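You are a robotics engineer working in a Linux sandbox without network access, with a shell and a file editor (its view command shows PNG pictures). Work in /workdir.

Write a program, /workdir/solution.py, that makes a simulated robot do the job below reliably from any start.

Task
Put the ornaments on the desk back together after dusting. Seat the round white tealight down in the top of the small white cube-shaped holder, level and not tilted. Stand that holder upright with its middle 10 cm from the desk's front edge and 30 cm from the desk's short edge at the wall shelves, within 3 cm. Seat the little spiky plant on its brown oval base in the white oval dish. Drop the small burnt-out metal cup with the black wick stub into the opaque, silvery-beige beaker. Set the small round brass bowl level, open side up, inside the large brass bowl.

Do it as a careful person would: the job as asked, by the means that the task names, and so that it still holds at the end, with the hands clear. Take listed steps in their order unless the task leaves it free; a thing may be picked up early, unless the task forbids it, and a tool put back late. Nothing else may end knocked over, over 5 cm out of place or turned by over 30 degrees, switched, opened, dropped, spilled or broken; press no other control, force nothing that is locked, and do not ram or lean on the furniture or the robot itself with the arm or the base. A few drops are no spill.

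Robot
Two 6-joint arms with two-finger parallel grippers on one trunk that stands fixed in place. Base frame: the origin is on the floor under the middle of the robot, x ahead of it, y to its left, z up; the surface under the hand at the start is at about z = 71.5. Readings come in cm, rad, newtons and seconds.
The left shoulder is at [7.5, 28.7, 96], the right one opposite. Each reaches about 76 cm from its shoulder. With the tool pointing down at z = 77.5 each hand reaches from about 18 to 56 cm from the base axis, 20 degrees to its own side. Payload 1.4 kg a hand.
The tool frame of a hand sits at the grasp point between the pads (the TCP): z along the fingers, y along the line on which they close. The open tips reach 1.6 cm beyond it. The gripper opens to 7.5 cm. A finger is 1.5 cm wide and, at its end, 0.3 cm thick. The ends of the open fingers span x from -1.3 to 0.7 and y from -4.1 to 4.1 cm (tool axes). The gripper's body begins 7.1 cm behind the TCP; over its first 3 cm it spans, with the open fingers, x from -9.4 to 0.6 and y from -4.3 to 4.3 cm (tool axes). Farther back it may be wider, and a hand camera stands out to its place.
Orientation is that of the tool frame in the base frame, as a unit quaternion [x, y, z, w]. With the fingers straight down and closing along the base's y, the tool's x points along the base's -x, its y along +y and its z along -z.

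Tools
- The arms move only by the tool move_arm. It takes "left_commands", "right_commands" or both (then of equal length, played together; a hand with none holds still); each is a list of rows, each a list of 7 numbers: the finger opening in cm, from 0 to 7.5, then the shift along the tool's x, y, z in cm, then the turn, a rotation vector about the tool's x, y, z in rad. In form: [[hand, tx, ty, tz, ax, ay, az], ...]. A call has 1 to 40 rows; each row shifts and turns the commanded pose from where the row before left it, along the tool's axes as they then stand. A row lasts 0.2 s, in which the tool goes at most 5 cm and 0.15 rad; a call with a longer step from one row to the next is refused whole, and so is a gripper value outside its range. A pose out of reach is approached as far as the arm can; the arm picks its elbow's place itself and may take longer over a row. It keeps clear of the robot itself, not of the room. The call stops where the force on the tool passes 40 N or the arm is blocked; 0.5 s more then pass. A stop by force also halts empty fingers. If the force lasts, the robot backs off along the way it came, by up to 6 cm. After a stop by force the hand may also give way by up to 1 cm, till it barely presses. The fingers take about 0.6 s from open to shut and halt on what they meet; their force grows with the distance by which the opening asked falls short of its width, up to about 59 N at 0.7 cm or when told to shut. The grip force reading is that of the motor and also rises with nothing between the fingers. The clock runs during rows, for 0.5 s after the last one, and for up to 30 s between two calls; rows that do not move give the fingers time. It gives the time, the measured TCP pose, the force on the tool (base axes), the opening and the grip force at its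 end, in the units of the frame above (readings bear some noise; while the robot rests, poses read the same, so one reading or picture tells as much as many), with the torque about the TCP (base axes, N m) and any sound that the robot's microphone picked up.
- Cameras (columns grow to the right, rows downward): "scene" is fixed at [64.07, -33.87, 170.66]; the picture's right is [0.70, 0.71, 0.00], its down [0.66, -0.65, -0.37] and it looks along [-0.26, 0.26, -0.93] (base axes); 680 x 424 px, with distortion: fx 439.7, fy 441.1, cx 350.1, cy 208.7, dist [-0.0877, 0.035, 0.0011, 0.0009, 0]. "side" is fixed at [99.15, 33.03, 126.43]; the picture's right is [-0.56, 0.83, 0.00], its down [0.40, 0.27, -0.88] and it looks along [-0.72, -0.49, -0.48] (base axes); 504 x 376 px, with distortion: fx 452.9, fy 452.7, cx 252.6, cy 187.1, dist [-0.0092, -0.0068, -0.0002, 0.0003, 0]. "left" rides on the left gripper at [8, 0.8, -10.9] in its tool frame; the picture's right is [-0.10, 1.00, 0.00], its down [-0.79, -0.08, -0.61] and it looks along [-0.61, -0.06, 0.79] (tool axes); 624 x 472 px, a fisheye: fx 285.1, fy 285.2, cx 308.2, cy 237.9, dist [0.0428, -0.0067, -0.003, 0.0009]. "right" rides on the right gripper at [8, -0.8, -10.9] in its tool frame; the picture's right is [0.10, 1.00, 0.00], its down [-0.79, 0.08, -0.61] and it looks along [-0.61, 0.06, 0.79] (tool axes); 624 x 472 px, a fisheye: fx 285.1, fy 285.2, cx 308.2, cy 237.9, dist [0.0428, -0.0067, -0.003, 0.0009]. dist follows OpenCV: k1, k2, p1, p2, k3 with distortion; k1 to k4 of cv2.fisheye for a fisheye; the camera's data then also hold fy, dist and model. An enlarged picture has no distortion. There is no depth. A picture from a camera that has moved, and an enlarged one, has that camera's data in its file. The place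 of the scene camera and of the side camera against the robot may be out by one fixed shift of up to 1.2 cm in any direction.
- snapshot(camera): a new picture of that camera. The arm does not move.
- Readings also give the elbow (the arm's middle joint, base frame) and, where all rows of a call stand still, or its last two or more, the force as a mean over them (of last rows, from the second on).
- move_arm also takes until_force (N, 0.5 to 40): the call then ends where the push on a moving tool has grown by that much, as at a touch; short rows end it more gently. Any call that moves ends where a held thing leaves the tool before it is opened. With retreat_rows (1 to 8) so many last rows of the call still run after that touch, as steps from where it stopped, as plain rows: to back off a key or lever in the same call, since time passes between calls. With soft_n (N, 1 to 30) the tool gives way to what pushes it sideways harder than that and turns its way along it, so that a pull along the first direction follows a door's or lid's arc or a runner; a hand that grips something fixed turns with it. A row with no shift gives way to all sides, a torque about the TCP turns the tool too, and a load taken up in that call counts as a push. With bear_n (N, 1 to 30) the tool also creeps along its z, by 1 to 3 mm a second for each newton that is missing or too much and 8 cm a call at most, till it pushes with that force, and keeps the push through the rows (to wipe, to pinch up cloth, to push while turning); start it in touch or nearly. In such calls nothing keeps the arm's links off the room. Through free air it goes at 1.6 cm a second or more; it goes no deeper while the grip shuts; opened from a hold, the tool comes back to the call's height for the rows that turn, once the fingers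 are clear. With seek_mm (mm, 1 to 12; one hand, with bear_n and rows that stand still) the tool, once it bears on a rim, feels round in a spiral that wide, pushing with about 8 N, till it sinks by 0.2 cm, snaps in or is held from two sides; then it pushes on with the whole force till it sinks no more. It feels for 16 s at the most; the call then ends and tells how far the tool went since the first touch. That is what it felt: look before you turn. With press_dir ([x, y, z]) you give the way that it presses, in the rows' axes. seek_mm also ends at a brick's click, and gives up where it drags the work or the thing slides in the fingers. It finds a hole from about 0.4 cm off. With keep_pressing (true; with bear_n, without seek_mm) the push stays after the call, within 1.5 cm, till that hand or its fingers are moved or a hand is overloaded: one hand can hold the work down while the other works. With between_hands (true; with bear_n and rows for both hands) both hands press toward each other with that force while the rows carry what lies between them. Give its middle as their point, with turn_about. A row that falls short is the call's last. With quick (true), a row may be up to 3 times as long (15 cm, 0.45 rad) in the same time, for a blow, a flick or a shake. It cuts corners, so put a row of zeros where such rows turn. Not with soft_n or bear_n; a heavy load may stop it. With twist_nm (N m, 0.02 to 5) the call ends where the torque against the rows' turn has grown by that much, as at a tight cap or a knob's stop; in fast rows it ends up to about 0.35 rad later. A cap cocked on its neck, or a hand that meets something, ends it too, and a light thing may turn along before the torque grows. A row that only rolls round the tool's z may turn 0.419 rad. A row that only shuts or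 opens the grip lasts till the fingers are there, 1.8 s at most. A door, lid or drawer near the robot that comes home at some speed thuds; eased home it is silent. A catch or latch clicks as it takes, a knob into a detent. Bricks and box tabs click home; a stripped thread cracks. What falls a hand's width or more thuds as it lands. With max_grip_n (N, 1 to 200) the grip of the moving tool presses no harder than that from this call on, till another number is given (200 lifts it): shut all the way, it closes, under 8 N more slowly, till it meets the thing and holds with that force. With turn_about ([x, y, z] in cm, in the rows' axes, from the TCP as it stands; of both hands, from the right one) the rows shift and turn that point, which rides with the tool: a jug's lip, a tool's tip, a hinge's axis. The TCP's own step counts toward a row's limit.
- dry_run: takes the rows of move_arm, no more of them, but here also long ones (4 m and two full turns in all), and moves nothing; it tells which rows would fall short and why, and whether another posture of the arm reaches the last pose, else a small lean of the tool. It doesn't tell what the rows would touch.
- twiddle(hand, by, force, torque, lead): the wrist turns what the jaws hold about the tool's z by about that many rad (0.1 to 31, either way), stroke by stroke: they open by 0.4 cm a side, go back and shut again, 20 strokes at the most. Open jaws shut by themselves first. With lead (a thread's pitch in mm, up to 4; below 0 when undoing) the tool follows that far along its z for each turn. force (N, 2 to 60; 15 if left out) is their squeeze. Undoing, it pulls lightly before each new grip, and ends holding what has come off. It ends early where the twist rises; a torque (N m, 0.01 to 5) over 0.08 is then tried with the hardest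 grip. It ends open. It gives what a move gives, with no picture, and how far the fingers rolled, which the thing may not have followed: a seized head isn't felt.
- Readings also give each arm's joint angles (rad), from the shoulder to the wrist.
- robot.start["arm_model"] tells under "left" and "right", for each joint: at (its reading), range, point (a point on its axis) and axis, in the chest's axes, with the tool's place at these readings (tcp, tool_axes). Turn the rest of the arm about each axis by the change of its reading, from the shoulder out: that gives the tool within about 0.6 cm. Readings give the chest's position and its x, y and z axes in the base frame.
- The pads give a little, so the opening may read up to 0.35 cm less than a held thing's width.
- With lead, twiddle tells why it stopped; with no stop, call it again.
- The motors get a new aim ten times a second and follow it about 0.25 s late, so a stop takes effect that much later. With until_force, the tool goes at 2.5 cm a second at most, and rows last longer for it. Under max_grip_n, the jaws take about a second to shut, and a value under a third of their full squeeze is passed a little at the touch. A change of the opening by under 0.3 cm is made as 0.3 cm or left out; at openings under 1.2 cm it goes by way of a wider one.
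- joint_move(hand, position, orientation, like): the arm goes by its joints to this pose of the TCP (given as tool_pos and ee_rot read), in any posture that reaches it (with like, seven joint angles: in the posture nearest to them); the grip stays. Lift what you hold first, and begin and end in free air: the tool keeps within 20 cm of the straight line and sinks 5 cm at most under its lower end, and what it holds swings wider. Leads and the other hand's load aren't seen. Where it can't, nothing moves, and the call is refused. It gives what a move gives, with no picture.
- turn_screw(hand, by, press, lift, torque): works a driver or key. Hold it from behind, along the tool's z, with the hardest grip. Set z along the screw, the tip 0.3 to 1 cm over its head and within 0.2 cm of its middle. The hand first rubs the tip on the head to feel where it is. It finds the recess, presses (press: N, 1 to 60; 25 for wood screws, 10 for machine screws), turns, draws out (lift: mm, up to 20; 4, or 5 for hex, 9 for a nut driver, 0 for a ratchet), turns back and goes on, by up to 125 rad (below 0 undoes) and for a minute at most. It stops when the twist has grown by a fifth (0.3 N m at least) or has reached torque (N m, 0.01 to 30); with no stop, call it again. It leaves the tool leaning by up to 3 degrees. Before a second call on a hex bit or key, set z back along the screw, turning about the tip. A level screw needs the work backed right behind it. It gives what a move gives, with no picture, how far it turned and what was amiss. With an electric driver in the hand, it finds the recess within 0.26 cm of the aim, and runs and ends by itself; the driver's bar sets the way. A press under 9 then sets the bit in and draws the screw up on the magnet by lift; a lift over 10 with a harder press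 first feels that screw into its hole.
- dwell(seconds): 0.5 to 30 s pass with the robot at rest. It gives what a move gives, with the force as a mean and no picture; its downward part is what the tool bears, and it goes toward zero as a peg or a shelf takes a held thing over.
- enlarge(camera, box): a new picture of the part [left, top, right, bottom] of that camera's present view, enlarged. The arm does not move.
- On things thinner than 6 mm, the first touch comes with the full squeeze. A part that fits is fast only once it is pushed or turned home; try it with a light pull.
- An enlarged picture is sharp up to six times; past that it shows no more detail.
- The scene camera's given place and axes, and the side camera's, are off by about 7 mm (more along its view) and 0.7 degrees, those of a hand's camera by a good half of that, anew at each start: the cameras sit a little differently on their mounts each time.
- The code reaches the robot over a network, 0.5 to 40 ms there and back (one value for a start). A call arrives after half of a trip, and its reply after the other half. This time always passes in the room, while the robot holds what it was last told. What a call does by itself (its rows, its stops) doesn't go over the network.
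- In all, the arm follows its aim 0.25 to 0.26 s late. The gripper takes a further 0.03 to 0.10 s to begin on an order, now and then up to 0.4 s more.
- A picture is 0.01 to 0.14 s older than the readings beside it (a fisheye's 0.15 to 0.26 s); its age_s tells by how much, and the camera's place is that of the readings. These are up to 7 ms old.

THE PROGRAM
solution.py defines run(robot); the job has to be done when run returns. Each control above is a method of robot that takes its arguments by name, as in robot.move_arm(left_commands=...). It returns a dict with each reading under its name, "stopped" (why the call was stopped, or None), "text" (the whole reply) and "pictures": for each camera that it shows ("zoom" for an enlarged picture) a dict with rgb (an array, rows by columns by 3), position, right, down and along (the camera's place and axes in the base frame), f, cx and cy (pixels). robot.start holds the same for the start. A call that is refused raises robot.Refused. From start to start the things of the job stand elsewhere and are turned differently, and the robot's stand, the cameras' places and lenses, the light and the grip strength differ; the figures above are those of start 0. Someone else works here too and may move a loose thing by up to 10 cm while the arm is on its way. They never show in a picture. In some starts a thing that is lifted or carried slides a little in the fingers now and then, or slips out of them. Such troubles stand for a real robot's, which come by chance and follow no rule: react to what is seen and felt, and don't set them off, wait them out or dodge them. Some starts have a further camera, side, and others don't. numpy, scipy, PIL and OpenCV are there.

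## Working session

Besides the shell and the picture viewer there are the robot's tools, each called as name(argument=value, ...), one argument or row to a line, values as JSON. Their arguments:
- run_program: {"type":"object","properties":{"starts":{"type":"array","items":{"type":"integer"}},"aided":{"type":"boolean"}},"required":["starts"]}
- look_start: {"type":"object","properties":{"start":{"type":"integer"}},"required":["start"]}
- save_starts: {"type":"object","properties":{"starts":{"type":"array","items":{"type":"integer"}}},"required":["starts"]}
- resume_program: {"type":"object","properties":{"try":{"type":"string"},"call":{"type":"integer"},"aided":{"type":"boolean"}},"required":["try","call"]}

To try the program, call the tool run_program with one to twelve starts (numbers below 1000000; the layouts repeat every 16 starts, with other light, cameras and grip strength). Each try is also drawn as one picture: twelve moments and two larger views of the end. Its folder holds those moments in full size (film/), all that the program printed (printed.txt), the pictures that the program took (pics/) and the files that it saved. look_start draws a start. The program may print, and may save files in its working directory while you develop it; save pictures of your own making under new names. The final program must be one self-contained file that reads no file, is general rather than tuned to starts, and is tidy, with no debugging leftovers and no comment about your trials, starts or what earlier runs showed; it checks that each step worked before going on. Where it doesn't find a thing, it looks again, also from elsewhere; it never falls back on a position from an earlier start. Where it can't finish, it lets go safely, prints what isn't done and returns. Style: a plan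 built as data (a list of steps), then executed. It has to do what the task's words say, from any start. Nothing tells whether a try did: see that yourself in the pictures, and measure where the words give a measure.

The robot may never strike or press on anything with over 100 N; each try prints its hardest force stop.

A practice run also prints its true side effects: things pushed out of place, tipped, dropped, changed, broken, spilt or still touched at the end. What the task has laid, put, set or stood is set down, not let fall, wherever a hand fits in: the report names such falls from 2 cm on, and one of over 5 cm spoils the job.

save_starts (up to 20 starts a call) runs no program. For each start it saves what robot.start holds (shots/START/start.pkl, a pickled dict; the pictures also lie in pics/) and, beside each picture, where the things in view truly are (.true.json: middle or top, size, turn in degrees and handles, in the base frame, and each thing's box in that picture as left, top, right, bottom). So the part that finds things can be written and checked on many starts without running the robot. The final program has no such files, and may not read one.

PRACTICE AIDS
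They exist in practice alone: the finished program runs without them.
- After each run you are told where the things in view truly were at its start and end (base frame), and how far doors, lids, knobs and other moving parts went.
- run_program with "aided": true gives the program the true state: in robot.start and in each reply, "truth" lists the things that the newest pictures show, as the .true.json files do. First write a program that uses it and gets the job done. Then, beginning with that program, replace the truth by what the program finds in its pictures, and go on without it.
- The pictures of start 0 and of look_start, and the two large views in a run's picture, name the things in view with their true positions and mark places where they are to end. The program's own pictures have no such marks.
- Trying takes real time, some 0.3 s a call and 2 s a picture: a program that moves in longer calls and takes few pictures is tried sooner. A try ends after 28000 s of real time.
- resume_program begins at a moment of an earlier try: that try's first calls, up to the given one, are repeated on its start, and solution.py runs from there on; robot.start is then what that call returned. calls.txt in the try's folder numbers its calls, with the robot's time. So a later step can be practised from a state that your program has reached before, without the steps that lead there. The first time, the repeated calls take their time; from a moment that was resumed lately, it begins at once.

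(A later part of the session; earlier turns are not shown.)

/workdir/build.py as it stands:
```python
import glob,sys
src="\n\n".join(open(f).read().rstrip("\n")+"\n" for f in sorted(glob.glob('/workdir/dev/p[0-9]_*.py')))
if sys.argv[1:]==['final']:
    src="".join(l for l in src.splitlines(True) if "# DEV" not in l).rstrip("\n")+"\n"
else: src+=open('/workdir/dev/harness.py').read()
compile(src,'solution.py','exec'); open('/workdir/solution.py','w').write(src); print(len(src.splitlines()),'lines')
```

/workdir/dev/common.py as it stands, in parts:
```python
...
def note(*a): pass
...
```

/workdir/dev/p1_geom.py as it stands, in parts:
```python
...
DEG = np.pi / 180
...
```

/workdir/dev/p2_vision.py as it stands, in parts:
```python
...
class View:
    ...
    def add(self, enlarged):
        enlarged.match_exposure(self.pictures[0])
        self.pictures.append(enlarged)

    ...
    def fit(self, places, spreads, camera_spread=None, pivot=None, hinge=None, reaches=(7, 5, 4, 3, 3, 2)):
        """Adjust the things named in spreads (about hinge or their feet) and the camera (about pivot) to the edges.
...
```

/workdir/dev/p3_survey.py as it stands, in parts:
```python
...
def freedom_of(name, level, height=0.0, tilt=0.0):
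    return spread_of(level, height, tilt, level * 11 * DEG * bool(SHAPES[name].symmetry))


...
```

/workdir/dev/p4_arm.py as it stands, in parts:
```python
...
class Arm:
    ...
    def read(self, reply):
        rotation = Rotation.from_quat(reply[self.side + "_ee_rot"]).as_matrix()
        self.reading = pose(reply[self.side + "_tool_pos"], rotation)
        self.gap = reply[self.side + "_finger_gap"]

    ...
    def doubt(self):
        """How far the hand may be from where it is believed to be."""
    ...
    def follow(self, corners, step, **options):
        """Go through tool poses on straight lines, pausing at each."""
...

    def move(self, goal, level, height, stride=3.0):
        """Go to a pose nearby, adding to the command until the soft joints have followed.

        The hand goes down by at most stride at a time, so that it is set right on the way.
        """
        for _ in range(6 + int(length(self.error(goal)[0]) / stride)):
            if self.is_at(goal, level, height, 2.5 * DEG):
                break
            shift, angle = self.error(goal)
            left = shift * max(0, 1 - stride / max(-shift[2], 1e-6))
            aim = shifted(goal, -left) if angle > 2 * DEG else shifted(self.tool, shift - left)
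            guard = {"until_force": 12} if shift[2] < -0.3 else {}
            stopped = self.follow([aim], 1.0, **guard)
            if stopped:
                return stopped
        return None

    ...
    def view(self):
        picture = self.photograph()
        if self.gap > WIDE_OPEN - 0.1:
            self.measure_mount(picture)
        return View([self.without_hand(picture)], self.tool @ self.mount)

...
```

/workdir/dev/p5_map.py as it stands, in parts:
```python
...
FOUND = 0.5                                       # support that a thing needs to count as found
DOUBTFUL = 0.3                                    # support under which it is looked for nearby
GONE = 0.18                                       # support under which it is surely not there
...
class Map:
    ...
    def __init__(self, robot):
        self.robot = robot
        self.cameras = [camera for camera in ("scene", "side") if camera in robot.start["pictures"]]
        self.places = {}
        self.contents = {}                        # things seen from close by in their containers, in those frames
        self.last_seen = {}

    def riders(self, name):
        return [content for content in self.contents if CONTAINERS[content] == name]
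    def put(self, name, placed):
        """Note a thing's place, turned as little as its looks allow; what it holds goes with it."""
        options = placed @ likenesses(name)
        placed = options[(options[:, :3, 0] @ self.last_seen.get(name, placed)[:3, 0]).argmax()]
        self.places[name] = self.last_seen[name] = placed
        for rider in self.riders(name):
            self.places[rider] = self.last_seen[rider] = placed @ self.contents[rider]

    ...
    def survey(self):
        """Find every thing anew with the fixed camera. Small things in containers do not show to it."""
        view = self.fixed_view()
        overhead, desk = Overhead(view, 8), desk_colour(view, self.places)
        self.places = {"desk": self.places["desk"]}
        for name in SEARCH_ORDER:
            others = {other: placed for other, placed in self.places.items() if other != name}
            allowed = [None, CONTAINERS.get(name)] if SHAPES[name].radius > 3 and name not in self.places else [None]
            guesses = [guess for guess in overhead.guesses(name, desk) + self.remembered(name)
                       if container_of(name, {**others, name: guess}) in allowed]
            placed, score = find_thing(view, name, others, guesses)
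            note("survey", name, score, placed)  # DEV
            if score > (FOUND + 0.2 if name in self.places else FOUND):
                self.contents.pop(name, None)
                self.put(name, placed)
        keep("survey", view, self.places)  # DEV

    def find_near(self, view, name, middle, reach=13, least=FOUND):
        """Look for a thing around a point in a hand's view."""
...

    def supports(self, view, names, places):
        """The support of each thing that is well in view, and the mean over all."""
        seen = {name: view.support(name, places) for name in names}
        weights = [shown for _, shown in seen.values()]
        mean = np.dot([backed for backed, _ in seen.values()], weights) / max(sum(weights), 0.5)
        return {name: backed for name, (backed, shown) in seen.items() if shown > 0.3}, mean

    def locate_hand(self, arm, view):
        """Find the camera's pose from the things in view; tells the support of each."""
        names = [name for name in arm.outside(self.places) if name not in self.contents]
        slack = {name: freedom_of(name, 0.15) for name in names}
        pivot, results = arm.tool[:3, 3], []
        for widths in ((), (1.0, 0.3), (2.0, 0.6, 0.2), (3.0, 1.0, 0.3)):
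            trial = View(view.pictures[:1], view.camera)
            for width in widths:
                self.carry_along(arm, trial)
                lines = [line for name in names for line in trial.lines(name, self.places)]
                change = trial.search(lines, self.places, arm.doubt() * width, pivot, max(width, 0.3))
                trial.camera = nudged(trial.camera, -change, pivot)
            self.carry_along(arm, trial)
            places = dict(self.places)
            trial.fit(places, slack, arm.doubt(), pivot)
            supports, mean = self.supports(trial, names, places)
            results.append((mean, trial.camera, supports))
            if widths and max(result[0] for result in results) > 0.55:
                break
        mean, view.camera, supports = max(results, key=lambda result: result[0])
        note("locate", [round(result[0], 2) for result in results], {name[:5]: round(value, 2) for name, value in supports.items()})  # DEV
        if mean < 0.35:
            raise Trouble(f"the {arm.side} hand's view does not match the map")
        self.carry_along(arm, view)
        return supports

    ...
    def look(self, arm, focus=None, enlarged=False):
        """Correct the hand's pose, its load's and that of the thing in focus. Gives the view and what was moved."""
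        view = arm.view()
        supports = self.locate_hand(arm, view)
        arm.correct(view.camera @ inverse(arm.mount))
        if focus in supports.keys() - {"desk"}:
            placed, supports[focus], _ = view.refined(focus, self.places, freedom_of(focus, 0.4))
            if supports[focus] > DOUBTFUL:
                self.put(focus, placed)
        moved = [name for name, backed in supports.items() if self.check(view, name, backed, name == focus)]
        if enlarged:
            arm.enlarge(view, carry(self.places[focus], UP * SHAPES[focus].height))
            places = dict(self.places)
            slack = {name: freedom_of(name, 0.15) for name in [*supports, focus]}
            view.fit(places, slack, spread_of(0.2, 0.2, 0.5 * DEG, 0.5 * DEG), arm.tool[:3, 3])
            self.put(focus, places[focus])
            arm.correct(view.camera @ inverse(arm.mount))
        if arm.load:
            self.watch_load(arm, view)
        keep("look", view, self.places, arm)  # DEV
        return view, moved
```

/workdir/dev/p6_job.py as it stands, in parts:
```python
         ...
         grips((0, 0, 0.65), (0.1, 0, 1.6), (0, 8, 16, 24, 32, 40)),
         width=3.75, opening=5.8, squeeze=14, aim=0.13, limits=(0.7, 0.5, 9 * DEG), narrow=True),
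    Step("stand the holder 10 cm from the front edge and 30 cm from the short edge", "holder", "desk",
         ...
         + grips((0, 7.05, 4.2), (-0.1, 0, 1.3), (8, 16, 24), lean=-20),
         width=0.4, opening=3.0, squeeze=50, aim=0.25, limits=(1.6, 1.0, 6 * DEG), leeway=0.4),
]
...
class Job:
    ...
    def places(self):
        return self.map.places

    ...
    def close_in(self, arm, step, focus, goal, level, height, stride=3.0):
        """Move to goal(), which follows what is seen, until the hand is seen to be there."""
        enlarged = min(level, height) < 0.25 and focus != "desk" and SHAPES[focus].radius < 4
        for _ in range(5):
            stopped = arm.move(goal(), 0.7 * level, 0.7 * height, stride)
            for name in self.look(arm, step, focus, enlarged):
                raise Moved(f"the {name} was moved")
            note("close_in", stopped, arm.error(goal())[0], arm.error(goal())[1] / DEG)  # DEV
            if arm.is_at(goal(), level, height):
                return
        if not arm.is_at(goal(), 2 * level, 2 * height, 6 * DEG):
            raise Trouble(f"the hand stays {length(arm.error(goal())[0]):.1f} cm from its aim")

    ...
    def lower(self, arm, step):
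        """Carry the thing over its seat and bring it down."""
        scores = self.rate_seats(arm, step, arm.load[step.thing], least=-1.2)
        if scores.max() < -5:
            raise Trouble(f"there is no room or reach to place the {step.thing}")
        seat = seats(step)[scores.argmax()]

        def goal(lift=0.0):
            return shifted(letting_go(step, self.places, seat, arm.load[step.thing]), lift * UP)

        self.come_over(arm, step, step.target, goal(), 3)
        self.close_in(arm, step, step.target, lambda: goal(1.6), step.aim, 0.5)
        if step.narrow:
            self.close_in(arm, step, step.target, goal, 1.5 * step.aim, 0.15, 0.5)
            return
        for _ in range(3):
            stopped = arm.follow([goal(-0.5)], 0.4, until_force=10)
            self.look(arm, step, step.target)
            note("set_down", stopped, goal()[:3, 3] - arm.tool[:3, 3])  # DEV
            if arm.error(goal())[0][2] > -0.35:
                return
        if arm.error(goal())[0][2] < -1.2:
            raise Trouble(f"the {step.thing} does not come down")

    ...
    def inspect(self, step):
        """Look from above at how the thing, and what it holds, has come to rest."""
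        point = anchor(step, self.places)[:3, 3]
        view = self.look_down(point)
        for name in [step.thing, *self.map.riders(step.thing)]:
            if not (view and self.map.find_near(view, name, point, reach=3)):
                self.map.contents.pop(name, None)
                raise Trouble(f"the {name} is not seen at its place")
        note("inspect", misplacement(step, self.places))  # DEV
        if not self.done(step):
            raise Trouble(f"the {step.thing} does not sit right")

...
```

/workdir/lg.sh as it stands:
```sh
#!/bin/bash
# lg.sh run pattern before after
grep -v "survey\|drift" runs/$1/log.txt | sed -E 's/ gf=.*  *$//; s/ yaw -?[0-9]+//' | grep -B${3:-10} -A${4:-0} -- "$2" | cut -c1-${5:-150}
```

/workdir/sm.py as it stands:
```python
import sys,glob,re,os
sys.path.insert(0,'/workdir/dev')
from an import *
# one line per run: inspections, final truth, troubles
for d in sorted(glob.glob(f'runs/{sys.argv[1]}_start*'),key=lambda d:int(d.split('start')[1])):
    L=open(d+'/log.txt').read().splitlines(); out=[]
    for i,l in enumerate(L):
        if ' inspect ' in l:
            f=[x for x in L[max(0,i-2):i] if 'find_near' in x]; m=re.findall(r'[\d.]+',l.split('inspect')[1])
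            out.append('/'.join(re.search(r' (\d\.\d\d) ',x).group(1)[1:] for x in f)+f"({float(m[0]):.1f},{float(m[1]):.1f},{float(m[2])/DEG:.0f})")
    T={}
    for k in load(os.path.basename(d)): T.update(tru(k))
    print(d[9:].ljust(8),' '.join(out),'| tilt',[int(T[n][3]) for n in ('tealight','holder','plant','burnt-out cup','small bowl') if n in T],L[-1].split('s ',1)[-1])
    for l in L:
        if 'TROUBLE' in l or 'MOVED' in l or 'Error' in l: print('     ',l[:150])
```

```bash
cd /workdir && python - <<'EOF'
import re
def sub(f,a,b,n=1):
    s=open(f).read(); assert s.count(a)>=1,(f,a); s=s.replace(a,b) if n==0 else s.replace(a,b,n); open(f,'w').write(s)
f='dev/p4_arm.py'
sub(f,"def move(self, goal, level, height, stride=3.0):","def move(self, goal, level, height, stride, most_force):")
sub(f,'guard = {"until_force": 12} if','guard = {"until_force": most_force} if')
f='dev/p6_job.py'
sub(f,'''        for _ in range(5):
            stopped = arm.move(goal(), 0.7 * level, 0.7 * height, stride)
''','''        most_force = 13
        for _ in range(6):
            if arm.move(goal(), 0.7 * level, 0.7 * height, stride, most_force):
                most_force = min(most_force + 6, 25)      # the joints' friction counts in it
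''')
sub(f,'note("close_in", stopped, ','note("close_in", most_force, ')
sub(f,'''        for _ in range(3):
            stopped = arm.follow([goal(-0.5)], 0.4, until_force=10)
''','''        for most_force in (10, 14, 18):
            arm.follow([goal(-0.5)], 0.4, until_force=most_force)
''')
sub(f,'note("set_down", stopped, ','note("set_down", ')
sub(f,"limits=(0.7, 0.5, 9 * DEG)","limits=(0.8, 0.75, 9 * DEG)")
sub(f,"leeway=0.4)","leeway=0.2)")
sub(f,"self.map.find_near(view, name, point, reach=3)","self.map.find_near(view, name, point, reach=3, least=CONFIRMED)")
f='dev/p5_map.py'
sub(f,"DOUBTFUL = 0.3 ","CONFIRMED = 0.4                                   # support that it needs where it has just been put\nDOUBTFUL = 0.3 ")
sub(f,"        self.last_seen = {}\n","        self.last_seen = {}\n        self.rough = set()                        # things that only a hand's camera has seen at their places\n")
sub(f,'''        self.places = {"desk": self.places["desk"]}
''','''        self.places, self.rough = {"desk": self.places["desk"]}, set()
''')
sub(f,'''            self.put(name, placed)
            self.contents.pop(name, None)
            if self.is_home''','''            self.put(name, placed)
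            self.rough.add(name)
            self.contents.pop(name, None)
            if self.is_home''')
sub(f,'''    def supports(self, view''','''    def slack(self, names):
        return {name: freedom_of(name, 0.8 if name in self.rough else 0.15) for name in names}

    def supports(self, view''')
sub(f,'''        slack = {name: freedom_of(name, 0.15) for name in names}
        pivot, results''','''        pivot, results''')
sub(f,"trial.fit(places, slack, arm.doubt(), pivot)","trial.fit(places, self.slack(names), arm.doubt(), pivot)")
sub(f,'''            slack = {name: freedom_of(name, 0.15) for name in [*supports, focus]}
            view.fit(places, slack, spread_of''','''            view.fit(places, self.slack([*supports, focus]), spread_of''')
EOF
python build.py && cat dev/t11.py | head -30 && timeout 550 python dev/t11.py 2>&1 | tail -20
```

```text
1635 lines
from common import *
class R: pass
for s in range(16):
    r=R(); r.start=pickle.load(open(f'shots/{s}/start.pkl','rb')); job=Job(r); job.map.places=true_places(s); out=[]; t=time.time()
    for step in PLAN:
        c=job.choose_grip(step); seat=np.eye(4)
        if c:
            arm,i,g=c; tool=job.places[step.thing]@g; sc=job.rate_seats(arm,step,inverse(g)); seat=seats(step)[sc.argmax()]; t2=letting_go(step,job.places,seat,inverse(g))
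            tk=job.rate(arm,tool[None],hand_points(step.opening),{n:p for n,p in job.places.items() if CONTAINERS.get(n)!=step.thing},[step.thing])[0]
            o=f"{arm.side[0]}{i} {tk:.1f}/{sc.max():.1f}"+('*' if length(seat[:2,3])>0 else '')
        else: o='NONE'
        job.map.put(step.thing,anchor(step,job.places)@seat)
        if step.target!='desk': job.map.contents[step.thing]=inverse(job.places[step.target])@job.places[step.thing]
        p=anchor(step,job.places)[:3,3]; cost,tool,arm=min(((*a.vantage(p,job.places),a) for a in job.arms),key=lambda w:w[0])
        out.append(o+f" v{np.arccos(unit((tool@arm.mount)[:3,3]-p)[2])/DEG:.0f}")
    print(s,' | '.join(o.ljust(16) for o in out),round(time.time()-t,1))
0 l4 4.2/6.4 v12   | l0 5.9/5.9 v12   | l1 5.3/5.4 v11   | r0 5.7/5.2 v9    | r0 6.0/4.6 v5    0.7
1 l5 3.2/6.4 v4    | l0 5.7/5.9 v12   | l1 5.3/4.8 v10   | r3 4.9/4.8 v7    | r0 6.0/4.6 v19   0.5
2 r1 5.0/6.3 v4    | l2 5.8/5.9 v12   | l1 5.7/5.2 v12   | r4 4.5/5.6 v15   | r0 6.0/4.6 v5    0.7
3 r0 5.9/6.4 v8    | l1 5.4/5.9 v12   | l1 4.5/5.6 v12   | r3 4.9/5.4 v9    | r0 6.0/4.6 v5    0.9
4 l3 5.3/6.4 v3    | l2 5.2/5.9 v12   | l3 5.6/5.7 v11   | r3 4.9/4.6 v5    | r0 6.0/4.6 v5    0.7
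5 l3 5.5/6.4 v9    | l2 5.3/6.0 v2    | l1 4.4/5.6 v13   | r0 5.7/4.9 v12   | r0 6.0/4.6 v7    0.8
6 l0 5.7/6.4 v2    | l0 5.9/5.9 v2    | l1 5.6/5.6 v12   | r0 4.8/5.6 v11   | r0 6.0/4.6 v7    0.9
7 l4 4.1/6.4 v3    | l0 5.9/5.9 v12   | l1 5.7/5.6 v12   | r3 4.9/5.8 v9    | r0 6.0/4.6 v5    0.6
8 l3 5.0/6.4 v10   | l0 5.5/5.9 v12   | l3 5.8/5.5 v11   | r4 4.5/4.1 v14   | r3 6.0/4.6 v18   0.6
9 l0 5.5/6.1 v3    | r0 5.9/5.5 v12   | l1 4.6/5.5 v12   | r3 4.9/5.4 v8    | r0 6.0/4.6 v5    0.8
10 r0 5.1/6.4 v2    | l2 5.6/6.0 v12   | l1 5.7/5.5 v11   | r3 4.9/5.6 v9    | r0 6.0/4.6 v5    0.7
11 l0 5.6/6.2 v2    | l3 5.8/6.0 v12   | l1 5.7/4.7 v10   | r3 4.9/5.5 v9    | r0 6.0/4.6 v19   0.8
12 r0 4.4/6.3 v8    | r2 5.7/5.8 v2    | l3 5.8/5.7 v12   | r4 4.5/5.8 v15   | r0 6.0/4.6 v5    0.8
13 r0 5.6/5.7 v12   | l0 5.9/5.9 v12   | l1 5.0/4.7 v10   | l5 4.0/5.8 v16   | r0 6.0/4.6 v19   0.7
14 l0 5.7/6.3 v2    | r0 5.7/5.4 v8    | l1 5.3/5.6 v12   | r0 5.7/5.7 v12   | r0 6.0/4.6 v8    0.9
15 l0 5.2/6.3 v10   | l2 5.7/6.0 v12   | l4 5.8/5.1 v7    | r4 4.5/5.6 v15   | r0 6.0/4.6 v18   0.7
```

run_program(
  starts=[20,22,23,25,26,27,28,33,35,37,40,45],
  aided=true,
)

```text
start 20: the program ran to its end; ended at 322 s after 249 calls; force stops 0; side effects: none; picture: runs/010_start20/film.png
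truly, at the start (base frame, cm): tealight middle [53.2, 9.7, 72.3], turned 179.0 degrees; tealight holder top [40.4, 4.1, 75.3], turned -3.0 degrees; tealight holder middle [40.4, 4.1, 74.5], turned -3.0 degrees; desk top [71.5, -30.0, 71.5], turned -90.0 degrees; air plant middle [35.2, 28.4, 77.2], turned -17.0 degrees; white dish top [49.6, 29.4, 72.1], turned -98.0 degrees; spent tealight middle [37.9, -3.2, 72.3], turned -2.0 degrees; candle glass middle [50.5, -1.0, 76.2], turned -87.0 degrees; small metal bowl middle [35.6, -18.6, 74.2], turned -175.0 degrees; metal bowl top [57.8, -18.1, 71.9], turned 178.0 degrees; oval dish middle [49.6, 29.4, 74.3], turned -98.0 degrees; large metal bowl middle [57.8, -18.1, 75.2], turned 178.0 degrees; massage ball middle [66.0, 12.0, 75.2], turned -90.0 degrees; massage ball middle [66.0, 4.0, 75.2], turned -90.0 degrees
truly, at the end (base frame, cm): tealight middle [39.2, 14.7, 76.1], turned 143.0 degrees; tealight holder top [39.2, 14.8, 75.3], turned 1.0 degrees; tealight holder middle [39.2, 14.8, 74.5], turned 1.0 degrees; desk top [71.5, -30.0, 71.5], turned -90.0 degrees; air plant middle [50.2, 29.0, 77.8], turned 77.0 degrees; spent tealight middle [50.5, -1.3, 73.1], turned 35.0 degrees; candle glass middle [50.5, -1.0, 76.2], turned -87.0 degrees; small metal bowl middle [58.6, -18.1, 74.6], turned -101.0 degrees; metal bowl top [57.8, -18.1, 71.9], turned 178.0 degrees; timer dial middle [40.4, -71.6, 75.9], turned to 0.0 degrees (shut 0.0, open 270.0); stretch timer middle [40.0, -75.0, 73.3], turned -90.0 degrees; start key middle [38.7, -79.5, 75.1], slid to -0.0 (shut 0.0, open 0.2)
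truly, parts that move: timer dial turns from 0 (shut) to 270 (open) degrees: 0 at the start, 0 to 0 on the way, 0 at the end; start key slides from 0 (shut) to 2 (open) mm: -0 at the start, -0 to -0 on the way, -0 at the end
All done.

start 22: the program ran to its end; ended at 304 s after 212 calls; force stops 0; side effects: none; picture: runs/010_start22/film.png
truly, at the start (base frame, cm): tealight middle [42.6, 4.3, 72.3], turned -41.0 degrees; tealight holder top [28.7, -1.8, 75.3], turned 63.0 degrees; tealight holder middle [28.7, -1.8, 74.5], turned 63.0 degrees; desk top [66.5, -35.0, 71.5], turned -90.0 degrees; air plant middle [29.3, 23.0, 77.2], turned -104.0 degrees; white dish top [43.9, 27.8, 72.1], turned 87.0 degrees; spent tealight middle [34.3, -8.9, 72.3], turned 109.0 degrees; candle glass middle [43.0, -7.1, 76.2], turned -170.0 degrees; small metal bowl middle [30.2, -30.1, 74.2], turned 86.0 degrees; metal bowl top [53.0, -24.0, 71.9], turned -90.0 degrees; oval dish middle [43.9, 27.8, 74.3], turned 87.0 degrees; large metal bowl middle [53.0, -24.0, 75.2], turned -90.0 degrees; massage ball middle [61.0, 7.0, 75.2], turned -90.0 degrees; massage ball middle [61.0, -1.0, 75.2], turned -90.0 degrees; ball tray middle [61.0, 3.0, 73.0], turned -90.0 degrees; dumbbell middle [64.0, 20.0, 74.1], turned 5.0 degrees
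truly, at the end (base frame, cm): tealight middle [34.3, 9.9, 76.1], turned 107.0 degrees; tealight holder top [34.2, 10.1, 75.3], turned 76.0 degrees; tealight holder middle [34.2, 10.1, 74.5], turned 76.0 degrees; desk top [66.5, -35.0, 71.5], turned -90.0 degrees; air plant middle [44.1, 27.9, 77.8], turned 86.0 degrees; white dish top [43.9, 27.8, 72.1], turned 87.0 degrees; spent tealight middle [48.0, -8.2, 73.1], turned -131.0 degrees; candle glass middle [48.0, -8.1, 76.2], turned -166.0 degrees; small metal bowl middle [54.0, -23.7, 74.6], turned 136.0 degrees; metal bowl top [53.0, -24.0, 71.9], turned -90.0 degrees; timer dial middle [35.4, -76.6, 75.9], turned to 0.0 degrees (shut 0.0, open 270.0); stretch timer middle [35.0, -80.0, 73.3], turned -90.0 degrees
truly, parts that move: timer dial turns from 0 (shut) to 270 (open) degrees: 0 at the start, 0 to 0 on the way, 0 at the end
All done.

start 23: the program ran to its end; ended at 30 s after 17 calls; force stops 0; side effects: none; picture: runs/010_start23/film.png
truly, at the start (base frame, cm): tealight middle [53.8, 6.3, 72.3], turned 7.0 degrees; tealight holder top [31.7, 10.6, 75.3], turned -51.0 degrees; tealight holder middle [31.7, 10.6, 74.5], turned -51.0 degrees; desk top [71.5, -35.0, 71.5], turned -90.0 degrees; air plant middle [35.5, 34.0, 77.2], turned -152.0 degrees; white dish top [50.0, 20.0, 72.1], turned -90.0 degrees; spent tealight middle [31.9, -10.0, 72.3], turned -108.0 degrees; candle glass middle [48.0, -3.3, 76.2], turned -128.0 degrees; small metal bowl middle [36.4, -30.9, 74.2], turned -162.0 degrees; metal bowl top [58.0, -24.0, 71.9], turned -90.0 degrees; oval dish middle [50.0, 20.0, 74.3], turned -90.0 degrees; large metal bowl middle [58.0, -24.0,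 75.2], turned -90.0 degrees
truly, at the end (base frame, cm): tealight middle [53.8, 6.3, 72.3], turned 7.0 degrees; tealight holder top [31.7, 10.6, 75.3], turned -51.0 degrees; tealight holder middle [31.7, 10.6, 74.5], turned -51.0 degrees; desk top [71.5, -35.0, 71.5], turned -90.0 degrees; air plant middle [35.5, 34.0, 77.2], turned -152.0 degrees; white dish top [50.0, 20.0, 72.1], turned -90.0 degrees; spent tealight middle [31.9, -10.0, 72.3], turned -108.0 degrees; candle glass middle [41.2, 3.9, 76.2], turned -129.0 degrees; small metal bowl middle [36.4, -30.9, 74.2], turned -162.0 degrees; metal bowl top [58.0, -24.0, 71.9], turned -90.0 degrees; massage ball middle [66.0, 7.0, 75.2], turned -90.0 degrees; ball tray middle [66.0, 3.0, 73.0], turned -90.0 degrees; oval dish middle [50.0, 20.0, 74.3], turned -90.0 degrees; massage ball middle [66.0, -1.0, 75.2], turned -90.0 degrees; dumbbell middle [69.0, 20.0, 74.1], turned 5.0 degrees; resistance tube grip middle [74.8, 9.6, 72.8], turned -90.0 degrees
truly, parts that move: timer dial turns from 0 (shut) to 270 (open) degrees: 0 at the start, 0 to 0 on the way, 0 at the end
^^^^^^^^^^^^^
                        lambda spin: -doubled_angle(tangents[:, :2] @ spin.T) * weights[:, None], *search)
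                        ^^^^^^^^^^^^^^^^^^^^^^^^^^^^^^^^^^^^^^^^^^^^^^^^^^^^^^^^^^^^^^^^^^^^^^^^^^^^^^^^^^
  File "solution.py", line 589, in matches
    stencil = np.zeros((2 * half + 1, 2 * half + 1, image.shape[2]), np.float32)
ValueError: negative dimensions are not allowed

start 25: the program ran to its end; ended at 319 s after 224 calls; force stops 0; side effects: none; picture: runs/010_start25/film.png
truly, at the start (base frame, cm): tealight middle [36.0, 4.9, 72.3], turned 128.0 degrees; tealight holder top [34.5, -6.8, 75.3], turned 98.0 degrees; tealight holder middle [34.5, -6.8, 74.5], turned 98.0 degrees; desk top [71.5, -40.0, 71.5], turned -90.0 degrees; air plant middle [36.0, 14.5, 77.2], turned 36.0 degrees; white dish top [51.3, 21.8, 72.1], turned -90.0 degrees; spent tealight middle [31.0, -15.6, 72.3], turned -149.0 degrees; candle glass middle [52.7, -7.9, 76.2], turned 129.0 degrees; small metal bowl middle [36.2, -30.2, 74.2], turned -161.0 degrees; metal bowl top [58.0, -29.0, 71.9], turned -90.0 degrees; oval dish middle [51.3, 21.8, 74.3], turned -90.0 degrees; large metal bowl middle [58.0, -29.0, 75.2], turned -90.0 degrees
truly, at the end (base frame, cm): tealight middle [39.2, 4.7, 76.1], turned 46.0 degrees; tealight holder top [39.1, 4.8, 75.3], turned -59.0 degrees; tealight holder middle [39.1, 4.8, 74.5], turned -59.0 degrees; desk top [71.5, -40.0, 71.5], turned -90.0 degrees; air plant middle [51.4, 21.1, 77.8], turned -90.0 degrees; spent tealight middle [52.9, -7.9, 73.1], turned 159.0 degrees; candle glass middle [52.7, -7.9, 76.2], turned 129.0 degrees; small metal bowl middle [59.1, -29.3, 74.6], turned -112.0 degrees; metal bowl top [58.0, -29.0, 71.9], turned -90.0 degrees
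Setback: the burnt-out cup is not where it was
All done.

start 26: the program ran to its end; ended at 286 s after 203 calls; force stops 0; side effects: none; picture: runs/010_start26/film.png
truly, at the start (base frame, cm): tealight middle [36.7, 9.3, 72.3], turned 54.0 degrees; tealight holder top [31.5, -11.9, 75.3], turned -174.0 degrees; tealight holder middle [31.5, -11.9, 74.5], turned -174.0 degrees; desk top [71.5, -35.0, 71.5], turned -90.0 degrees; air plant middle [32.9, 29.2, 77.2], turned -110.0 degrees; white dish top [50.1, 28.4, 72.1], turned -107.0 degrees; spent tealight middle [39.2, -14.0, 72.3], turned -150.0 degrees; candle glass middle [48.3, -1.7, 76.2], turned 94.0 degrees; small metal bowl middle [36.0, -34.4, 74.2], turned 86.0 degrees; metal bowl top [58.0, -24.0, 71.9], turned -90.0 degrees; oval dish middle [50.1, 28.4, 74.3], turned -107.0 degrees; large metal bowl middle [58.0, -24.0, 75.2], turned -90.0 degrees
truly, at the end (base frame, cm): tealight middle [38.8, 10.2, 76.1], turned 174.0 degrees; tealight holder top [39.1, 10.2, 75.3], turned -59.0 degrees; tealight holder middle [39.1, 10.2, 74.5], turned -59.0 degrees; desk top [71.5, -35.0, 71.5], turned -90.0 degrees; air plant middle [50.5, 28.4, 77.8], turned 68.0 degrees; white dish top [50.1, 28.4, 72.1], turned -107.0 degrees; spent tealight middle [48.4, -1.7, 73.1], turned -83.0 degrees; candle glass middle [48.3, -1.7, 76.2], turned 94.0 degrees; small metal bowl middle [58.9, -24.0, 74.6], turned 153.0 degrees; metal bowl top [58.0, -24.0, 71.9], turned -90.0 degrees; timer dial middle [40.4, -76.6, 75.9], turned to 0.0 degrees (shut 0.0, open 270.0)
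truly, parts that move: timer dial turns from 0 (shut) to 270 (open) degrees: 0 at the start, 0 to 0 on the way, 0 at the end
All done.

start 27: the program ran to its end; ended at 316 s after 248 calls; force stops 0; side effects: none; picture: runs/010_start27/film.png
truly, at the start (base frame, cm): tealight middle [37.7, 6.6, 72.3], turned 36.0 degrees; tealight holder top [39.4, -0.9, 75.3], turned 63.0 degrees; tealight holder middle [39.4, -0.9, 74.5], turned 63.0 degrees; desk top [76.5, -35.0, 71.5], turned -90.0 degrees; air plant middle [38.1, 30.1, 77.2], turned -115.0 degrees; white dish top [55.0, 20.0, 72.1], turned -90.0 degrees; spent tealight middle [36.1, -9.3, 72.3], turned 79.0 degrees; candle glass middle [50.1, -4.0, 76.2], turned 91.0 degrees; small metal bowl middle [42.5, -24.0, 74.2], turned -90.0 degrees; metal bowl top [63.0, -24.0, 71.9], turned -90.0 degrees; oval dish middle [55.0, 20.0, 74.3], turned -90.0 degrees; large metal bowl middle [63.0, -24.0, 75.2], turned -90.0 degrees
truly, at the end (base frame, cm): tealight middle [44.0, 10.0, 76.1], turned -124.0 degrees; tealight holder top [44.1, 10.2, 75.3], turned 120.0 degrees; tealight holder middle [44.1, 10.2, 74.5], turned 120.0 degrees; desk top [76.5, -35.0, 71.5], turned -90.0 degrees; air plant middle [55.4, 19.5, 77.8], turned -85.0 degrees; white dish top [55.0, 20.0, 72.1], turned -90.0 degrees; spent tealight middle [50.1, -4.1, 73.1], turned 131.0 degrees; candle glass middle [50.1, -4.0, 76.2], turned 91.0 degrees; small metal bowl middle [63.7, -23.9, 74.6], turned -37.0 degrees; metal bowl top [63.0, -24.0, 71.9], turned -90.0 degrees; timer dial middle [45.4, -76.6, 75.9], turned to 0.0 degrees (shut 0.0, open 270.0)
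truly, parts that move: timer dial turns from 0 (shut) to 270 (open) degrees: 0 at the start, 0 to 0 on the way, 0 at the end
Setback: the burnt-out cup is not seen at its place
All done.

start 28: the program ran to its end; ended at 354 s after 287 calls; force stops 0; side effects: none; picture: runs/010_start28/film.png
truly, at the start (base frame, cm): tealight middle [36.4, 7.8, 72.3], turned -77.0 degrees; tealight holder top [39.5, -7.9, 75.3], turned 143.0 degrees; tealight holder middle [39.5, -7.9, 74.5], turned 143.0 degrees; desk top [71.5, -40.0, 71.5], turned -90.0 degrees; air plant middle [34.8, 19.1, 77.2], turned -78.0 degrees; white dish top [51.3, 23.1, 72.1], turned 97.0 degrees; spent tealight middle [30.9, -15.6, 72.3], turned 164.0 degrees; candle glass middle [52.5, -2.9, 76.2], turned 87.0 degrees; small metal bowl middle [37.5, -29.0, 74.2], turned -90.0 degrees; metal bowl top [58.0, -29.0, 71.9], turned -90.0 degrees; oval dish middle [51.3, 23.1, 74.3], turned 97.0 degrees; large metal bowl middle [58.0, -29.0, 75.2], turned -90.0 degrees
truly, at the end (base frame, cm): tealight middle [39.2, 4.8, 76.1], turned -104.0 degrees; tealight holder top [39.2, 4.7, 75.3], turned -150.0 degrees; tealight holder middle [39.2, 4.7, 74.5], turned -150.0 degrees; desk top [71.5, -40.0, 71.5], turned -90.0 degrees; air plant middle [51.3, 23.3, 77.8], turned -83.0 degrees; spent tealight middle [52.3, -2.9, 73.1], turned -124.0 degrees; candle glass middle [52.5, -2.9, 76.2], turned 87.0 degrees; small metal bowl middle [58.7, -29.0, 74.6], turned -35.0 degrees; metal bowl top [58.0, -29.0, 71.9], turned -90.0 degrees; timer dial middle [40.4, -81.6, 75.9], turned to 0.0 degrees (shut 0.0, open 270.0)
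truly, parts that move: timer dial turns from 0 (shut) to 270 (open) degrees: 0 at the start, 0 to 0 on the way, 0 at the end
Setback: the small bowl does not sit right
Setback: no hand has room and reach for the small bowl
All done.

start 33: the program ran to its end; ended at 309 s after 248 calls; force stops 0; side effects: none; picture: runs/010_start33/film.png
truly, at the start (base frame, cm): tealight middle [59.3, -3.3, 72.3], turned -123.0 degrees; tealight holder top [37.7, -1.6, 75.3], turned 68.0 degrees; tealight holder middle [37.7, -1.6, 74.5], turned 68.0 degrees; desk top [76.5, -40.0, 71.5], turned -90.0 degrees; air plant middle [39.0, 22.5, 77.2], turned -160.0 degrees; white dish top [54.8, 21.9, 72.1], turned 71.0 degrees; spent tealight middle [42.6, -11.4, 72.3], turned 75.0 degrees; candle glass middle [55.7, -12.1, 76.2], turned 172.0 degrees; small metal bowl middle [39.7, -27.5, 74.2], turned -180.0 degrees; metal bowl top [63.0, -29.0, 71.9], turned -90.0 degrees; oval dish middle [54.8, 21.9, 74.3], turned 71.0 degrees; large metal bowl middle [63.0, -29.0, 75.2], turned -90.0 degrees
truly, at the end (base frame, cm): tealight middle [43.8, 6.0, 76.1], turned -161.0 degrees; tealight holder top [43.8, 5.8, 75.3], turned 46.0 degrees; tealight holder middle [43.8, 5.8, 74.5], turned 46.0 degrees; desk top [76.5, -40.0, 71.5], turned -90.0 degrees; air plant middle [54.9, 22.3, 77.8], turned 60.0 degrees; spent tealight middle [55.6, -12.3, 73.1], turned 23.0 degrees; candle glass middle [55.7, -12.1, 76.2], turned 172.0 degrees; small metal bowl middle [63.6, -29.2, 74.6], turned -120.0 degrees; metal bowl top [63.0, -29.0, 71.9], turned -90.0 degrees
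All done.

start 35: the program ran to its end; ended at 372 s after 235 calls; force stops 0; side effects: none; picture: runs/010_start35/film.png
truly, at the start (base frame, cm): tealight middle [32.1, 4.7, 72.3], turned -150.0 degrees; tealight holder top [37.1, -4.9, 75.3], turned -97.0 degrees; tealight holder middle [37.1, -4.9, 74.5], turned -97.0 degrees; desk top [71.5, -35.0, 71.5], turned -90.0 degrees; air plant middle [36.8, 20.9, 77.2], turned 154.0 degrees; white dish top [50.0, 20.0, 72.1], turned -90.0 degrees; spent tealight middle [31.1, -11.4, 72.3], turned -161.0 degrees; candle glass middle [49.9, -3.0, 76.2], turned -80.0 degrees; small metal bowl middle [35.2, -23.5, 74.2], turned -84.0 degrees; metal bowl top [58.0, -24.0, 71.9], turned -90.0 degrees; oval dish middle [50.0, 20.0, 74.3], turned -90.0 degrees; large metal bowl middle [58.0, -24.0, 75.2], turned -90.0 degrees
truly, at the end (base frame, cm): tealight middle [39.0, 10.3, 76.1], turned 163.0 degrees; tealight holder top [39.2, 10.3, 75.3], turned -119.0 degrees; tealight holder middle [39.2, 10.3, 74.5], turned -119.0 degrees; desk top [71.5, -35.0, 71.5], turned -90.0 degrees; air plant middle [49.6, 19.9, 77.8], turned -91.0 degrees; white dish top [50.0, 20.0, 72.1], turned -90.0 degrees; spent tealight middle [49.8, -2.9, 73.1], turned 132.0 degrees; candle glass middle [49.9, -3.0, 76.2], turned -80.0 degrees; small metal bowl middle [58.6, -23.9, 74.6], turned -174.0 degrees; metal bowl top [58.0, -24.0, 71.9], turned -90.0 degrees; timer dial middle [40.4, -76.6, 75.9], turned to 0.0 degrees (shut 0.0, open 270.0)
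truly, parts that move: timer dial turns from 0 (shut) to 270 (open) degrees: 0 at the start, 0 to 0 on the way, 0 at the end
Setback: the right arm stopped on its way (stopped in row 5 (right hand): the held thing left the t
Setback: the right arm stopped on its way (stopped in row 6 (right hand): the held thing left the t
All done.

start 37: the program ran to its end; ended at 453 s after 364 calls; force stops 0; side effects: air plant on the floor; picture: runs/010_start37/film.png
truly, at the start (base frame, cm): tealight middle [46.3, 10.5, 72.3], turned 78.0 degrees; tealight holder top [33.5, -1.5, 75.3], turned -16.0 degrees; tealight holder middle [33.5, -1.5, 74.5], turned -16.0 degrees; air plant middle [32.0, 30.0, 77.2], turned 105.0 degrees; white dish top [44.4, 25.0, 72.1], turned -80.0 degrees; spent tealight middle [31.8, -9.5, 72.3], turned -116.0 degrees; candle glass middle [44.6, -2.1, 76.2], turned -37.0 degrees; small metal bowl middle [33.5, -30.5, 74.2], turned 89.0 degrees; metal bowl top [53.0, -24.0, 71.9], turned -90.0 degrees; oval dish middle [44.4, 25.0, 74.3], turned -80.0 degrees; large metal bowl middle [53.0, -24.0, 75.2], turned -90.0 degrees
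truly, at the end (base frame, cm): tealight middle [33.5, 10.9, 76.1], turned 111.0 degrees; tealight holder top [33.5, 10.7, 75.3], turned -29.0 degrees; tealight holder middle [33.5, 10.7, 74.5], turned -29.0 degrees; desk top [66.5, -35.0, 71.5], turned -90.0 degrees; air plant middle [-21.2, 35.4, 2.9], turned 50.0 degrees; white dish top [44.4, 25.0, 72.1], turned -80.0 degrees; spent tealight middle [44.6, -2.1, 73.1], turned 71.0 degrees; candle glass middle [44.6, -2.1, 76.2], turned -36.0 degrees; small metal bowl middle [53.1, -23.4, 74.6], turned 52.0 degrees; metal bowl top [53.0, -24.0, 71.9], turned -90.0 degrees; timer dial middle [35.4, -76.6, 75.9], turned to 0.0 degrees (shut 0.0, open 270.0); stretch timer middle [35.0, -80.0, 73.3], turned -90.0 degrees
truly, parts that move: timer dial turns from 0 (shut) to 270 (open) degrees: 0 at the start, 0 to 0 on the way, 0 at the end; left pedal turns from 0 (shut) to 360 (open) degrees: -0 at the start, -0 to -0 on the way, -0 at the end
Setback: the plant is not where it was
Setback: the plant is not found
Setback: the plant is not found
Setback: the plant is still missing
Setback: the plant is still missing
Setback: the plant is still missing
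Setback: the plant is still missing
Not done: seat the plant in the oval dish

start 40: the program ran to its end; ended at 330 s after 267 calls; force stops 0; side effects: none; picture: runs/010_start40/film.png
truly, at the start (base frame, cm): tealight middle [56.2, 16.5, 72.3], turned -69.0 degrees; tealight holder top [43.9, 3.5, 75.3], turned -22.0 degrees; tealight holder middle [43.9, 3.5, 74.5], turned -22.0 degrees; desk top [76.5, -30.0, 71.5], turned -90.0 degrees; air plant middle [38.9, 29.3, 77.2], turned -1.0 degrees; white dish top [51.7, 31.5, 72.1], turned -95.0 degrees; spent tealight middle [38.3, -7.7, 72.3], turned -14.0 degrees; candle glass middle [55.4, -0.3, 76.2], turned 33.0 degrees; small metal bowl middle [40.1, -24.3, 74.2], turned -87.0 degrees; metal bowl top [61.4, -19.2, 71.9], turned -174.0 degrees; oval dish middle [51.7, 31.5, 74.3], turned -95.0 degrees
truly, at the end (base frame, cm): tealight middle [44.1, 15.6, 76.1], turned 60.0 degrees; tealight holder top [44.1, 15.5, 75.3], turned 150.0 degrees; tealight holder middle [44.1, 15.5, 74.5], turned 150.0 degrees; desk top [76.5, -30.0, 71.5], turned -90.0 degrees; air plant middle [51.9, 31.7, 77.8], turned 88.0 degrees; spent tealight middle [55.1, -0.2, 73.1], turned -1.0 degrees; candle glass middle [55.4, -0.3, 76.2], turned 33.0 degrees; small metal bowl middle [62.2, -19.2, 74.6], turned -28.0 degrees; metal bowl top [61.4, -19.2, 71.9], turned -173.0 degrees; timer dial middle [45.4, -71.6, 75.9], turned to 0.0 degrees (shut 0.0, open 270.0); stretch timer middle [45.0, -75.0, 73.3], turned -90.0 degrees
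truly, parts that move: timer dial turns from 0 (shut) to 270 (open) degrees: 0 at the start, 0 to 0 on the way, 0 at the end
Setback: the right hand's view does not match the map
All done.

start 45: the program ran to its end; ended at 325 s after 225 calls; force stops 0; side effects: none; picture: runs/010_start45/film.png
truly, at the start (base frame, cm): tealight middle [43.8, -4.3, 72.3], turned 103.0 degrees; tealight holder top [37.3, 6.5, 75.3], turned 90.0 degrees; tealight holder middle [37.3, 6.5, 74.5], turned 90.0 degrees; desk top [76.5, -35.0, 71.5], turned -90.0 degrees; air plant middle [42.0, 27.2, 77.2], turned -141.0 degrees; white dish top [55.0, 20.0, 72.1], turned -90.0 degrees; spent tealight middle [36.6, -3.3, 72.3], turned -5.0 degrees; candle glass middle [56.1, 1.0, 76.2], turned -76.0 degrees; small metal bowl middle [42.5, -24.0, 74.2], turned -90.0 degrees; metal bowl top [63.0, -24.0, 71.9], turned -90.0 degrees; oval dish middle [55.0, 20.0, 74.3], turned -90.0 degrees
truly, at the end (base frame, cm): tealight middle [44.3, 10.1, 76.1], turned -87.0 degrees; tealight holder top [44.3, 10.0, 75.3], turned 61.0 degrees; tealight holder middle [44.3, 10.0, 74.5], turned 61.0 degrees; desk top [76.5, -35.0, 71.5], turned -90.0 degrees; air plant middle [55.5, 19.7, 77.8], turned -86.0 degrees; spent tealight middle [55.6, 1.1, 73.1], turned 45.0 degrees; candle glass middle [56.1, 1.0, 76.2], turned -76.0 degrees; small metal bowl middle [63.8, -24.1, 74.6], turned -36.0 degrees; metal bowl top [63.0, -24.0, 71.9], turned -90.0 degrees; timer dial middle [45.4, -76.6, 75.9], turned to 0.0 degrees (shut 0.0, open 270.0)
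truly, parts that move: timer dial turns from 0 (shut) to 270 (open) degrees: 0 at the start, 0 to 0 on the way, 0 at the end
Setback: the fingers close to 4.8 cm, which is not the burnt-out cup
All done.
```

```bash
cd /workdir && python sm.py 010; ./lg.sh 010_start37 "TROUBLE the plant is not where" 32 1 170
```

```text
start20  .98(0.2,0.3,1) .74/.99(0.5,0.0,0) .63(0.5,0.0,1) .94(0.2,0.0,1) .99(0.8,0.1,1) | tilt [0, 0, 0, 0, 0] real 676.64 cpu 66.56
start22  .94(0.0,0.1,1) .77/.96(0.3,0.0,0) .61(0.2,0.2,1) .96(0.3,0.2,0) .99(0.9,0.0,2) | tilt [0, 0, 0, 0, 0] real 661.84 cpu 63.49
      #150 225s MOVED the beaker was moved
start23   | tilt [0, 0, 0, 0, 0] real 61.39 cpu 9.39
      ValueError: negative dimensions are not allowed
start25  .99(0.2,0.2,2) .78/.90(0.2,0.0,0) .71(0.6,0.0,1) .98(0.3,0.3,1) .99(1.0,0.0,1) | tilt [0, 0, 0, 0, 0] real 653.30 cpu 71.43
      #130 194s TROUBLE the burnt-out cup is not where it was
start26  .00(0.1,0.3,5) .78/.98(0.2,0.0,0) .56(0.5,0.1,0) .99(0.2,0.1,1) .89(1.1,0.2,1) | tilt [0, 0, 0, 0, 0] real 601.62 cpu 54.47
start27  .93(0.1,0.2,3) .79/.88(0.3,0.0,0) .61(0.1,0.1,1) .98(0.6,0.1,1) | tilt [0, 0, 0, 0, 0] real 643.92 cpu 67.04
      #185 236s TROUBLE the burnt-out cup is not seen at its place
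start28  .87(0.1,0.1,2) .61/.98(0.3,0.0,0) .53(0.3,0.2,3) .87(0.1,0.2,2) .97(0.8,0.1,6) | tilt [0, 0, 0, 0, 0] real 730.27 cpu 85.48
      #18 27s MOVED the tealight was moved
      #249 313s TROUBLE the small bowl does not sit right
      #262 323s TROUBLE no hand has room and reach for the small bowl
start33  .99(0.2,0.3,1) .62/.95(0.6,0.0,0) .51(0.1,0.1,1) .96(0.1,0.4,1) .97(0.6,0.1,0) | tilt [0, 0, 0, 0, 0] real 678.65 cpu 66.30
start35  .98(0.1,0.2,1) .76/.93(0.4,0.0,0) .60(0.5,0.1,0) .98(0.1,0.1,1) .97(0.6,0.0,2) | tilt [0, 0, 0, 0, 0] real 697.66 cpu 74.61
      #12 26s MOVED the tealight was moved
      #171 277s TROUBLE the right arm stopped on its way (stopped in row 5 (right hand): the held thing left the tool; the commanded pose is now the measure
      #193 310s TROUBLE the right arm stopped on its way (stopped in row 6 (right hand): the held thing left the tool; the commanded pose is now the measure
start37  .91(0.2,0.1,5) .78/.92(0.5,0.0,0) .89(0.1,0.1,1) .99(0.6,0.0,1) | tilt [0, 0, 77, 0, 0] real 934.81 cpu 117.10
      #102 134s TROUBLE the plant is not where it was
      #169 220s TROUBLE the plant is not found
      #236 304s TROUBLE the plant is not found
      #246 315s TROUBLE the plant is still missing
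      #253 315s TROUBLE the plant is still missing
      #307 386s TROUBLE the plant is still missing
      #357 448s TROUBLE the plant is still missing
start40  .77(0.2,0.2,2) .65/.96(0.4,0.0,0) .56(0.3,0.1,0) .96(0.0,0.1,1) .98(0.8,0.3,3) | tilt [0, 0, 0, 0, 0] real 719.64 cpu 69.53
      #177 214s TROUBLE the right hand's view does not match the map
start45  .90(0.2,0.2,0) .62/.93(0.3,0.0,0) .58(0.3,0.1,3) .75(0.4,0.1,6) .98(0.8,0.1,2) | tilt [0, 0, 0, 0, 0] real 669.85 cpu 68.40
      #143 208s TROUBLE the fingers close to 4.8 cm, which is not the burnt-out cup
   m75 l n=7 g=0.0 d=[ 0.05 -0.01 -3.  ] pos=[33.16, -0.56, 77.71] F=[-0.8, 0.5, -3.4] gap=5.04
#76 95s locate [0.84 0.83] {large:0.79 beake:0.81}
#76 95s load holder [0.66 0.53 0.50] [-0.53 -0.03  4.71] tilt 178.8
   m77 l n=12 g=0.0 d=[11.2  -3.89 -1.25] pos=[33.93, 10.91, 79.53] F=[3.6, -3.0, -3.2] gap=5.04
#78 98s locate [0.74 0.80] {large:0.80 beake:0.80 plant:0.83}
#78 98s load holder [0.65 0.62 0.45] [-0.54 -0.03  4.71] tilt 178.7
   m79 l n=4 g=0.0 d=[-0.09  0.01  2.11] pos=[34.13, 10.67, 78.19] F=[0.5, -0.4, 0.6] gap=5.04
   m80 l n=2 g=0.0 d=[ 0.06 -0.43  0.77] pos=[33.75, 10.94, 77.45] F=[-0.4, 0.1, 0.2] gap=5.04
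#81 101s locate [0.82 0.81] {large:0.84 beake:0.81 plant:0.81}
#81 101s load holder [0.68 0.57 0.55] [-0.54 -0.01  4.72] tilt 178.6
#81 101s close_in 13 [-0.01  0.02 -0.02] 1.38
   m82 l n=7 g=0.0 d=[-0.1   0.05  2.11] pos=[33.55, 11.04, 76.06] F=[0.7, -0.7, 0.2] gap=5.04
#83 103s locate [0.82 0.83] {large:0.86 beake:0.79}
#83 103s load holder [0.66 0.56 0.54] [-0.56 -0.    4.7 ] tilt 178.2
#83 103s set_down [ 0.19 -0.47 -0.24]
   m84 l n=1 g=6.4 d=[0. 0. 0.] pos=[33.55, 11.06, 76.06] F=[0.6, 0.1, 0.7] gap=6.34
   m85 l n=11 g=6.4 d=[ 0.09 -0.06 -7.5 ] pos=[33.45, 11.37, 82.88] F=[-0.5, 0.1, -3.2] gap=6.34
   m86 l n=1 g=7.5 d=[0. 0. 0.] pos=[33.41, 11.26, 82.88] F=[0.8, 0.3, -2.2] gap=7.5
   m87 l n=9 g=7.5 d=[-4.97  2.2  -6.74] pos=[34.18, 5.79, 90.44] F=[-3.0, 3.7, -0.4] gap=7.5
#88 111s locate [0.81 0.82] {desk:1.00 large:0.72 small:0.90 beake:0.75 holde:0.79 burnt:0.84}
#89 111s find_near holder 0.78 [32.96 10.46 71.5 ] tilt 0.0
#89 111s find_near tealight 0.92 [32.87 10.61 75.55] tilt 1.5
#89 111s inspect [0.45 0.00 0.00]
   m90 l n=28 g=7.5 d=[ 22.45  27.24 -12.33] pos=[17.87, 51.64, 102.06] F=[-0.9, -4.0, -2.1] gap=7.5
#97 118s grip left 1 7.47
#97 118s grip left 1 7.47
   m98 l n=1 g=7.5 d=[0. 0. 0.] pos=[17.88, 51.66, 102.08] F=[-0.6, -2.9, -2.6] gap=7.5
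   m99 l n=26 g=7.5 d=[-13.   -16.15  12.55] pos=[32.07, 30.33, 88.5] F=[-1.8, 1.1, 2.2] gap=7.5
#100 130s locate [0.75 0.75] {desk:0.98 dish:0.76 holde:0.56 plant:0.75}
   m101 l n=10 g=7.5 d=[-1.53 -0.67  8.67] pos=[31.66, 30.0, 79.9] F=[0.6, 1.0, 2.2] gap=7.5
#102 134s locate [0.43 0.43 0.44 0.43] {desk:0.99 dish:0.74 plant:0.08}
#102 134s find_near plant 0.40 [29.06 21.07 71.5 ] tilt 0.0
#102 134s TROUBLE the plant is not where it was
   m103 l n=1 g=7.5 d=[0. 0. 0.] pos=[31.65, 30.0, 79.89] F=[0.3, 0.6, 1.0] gap=7.5
```

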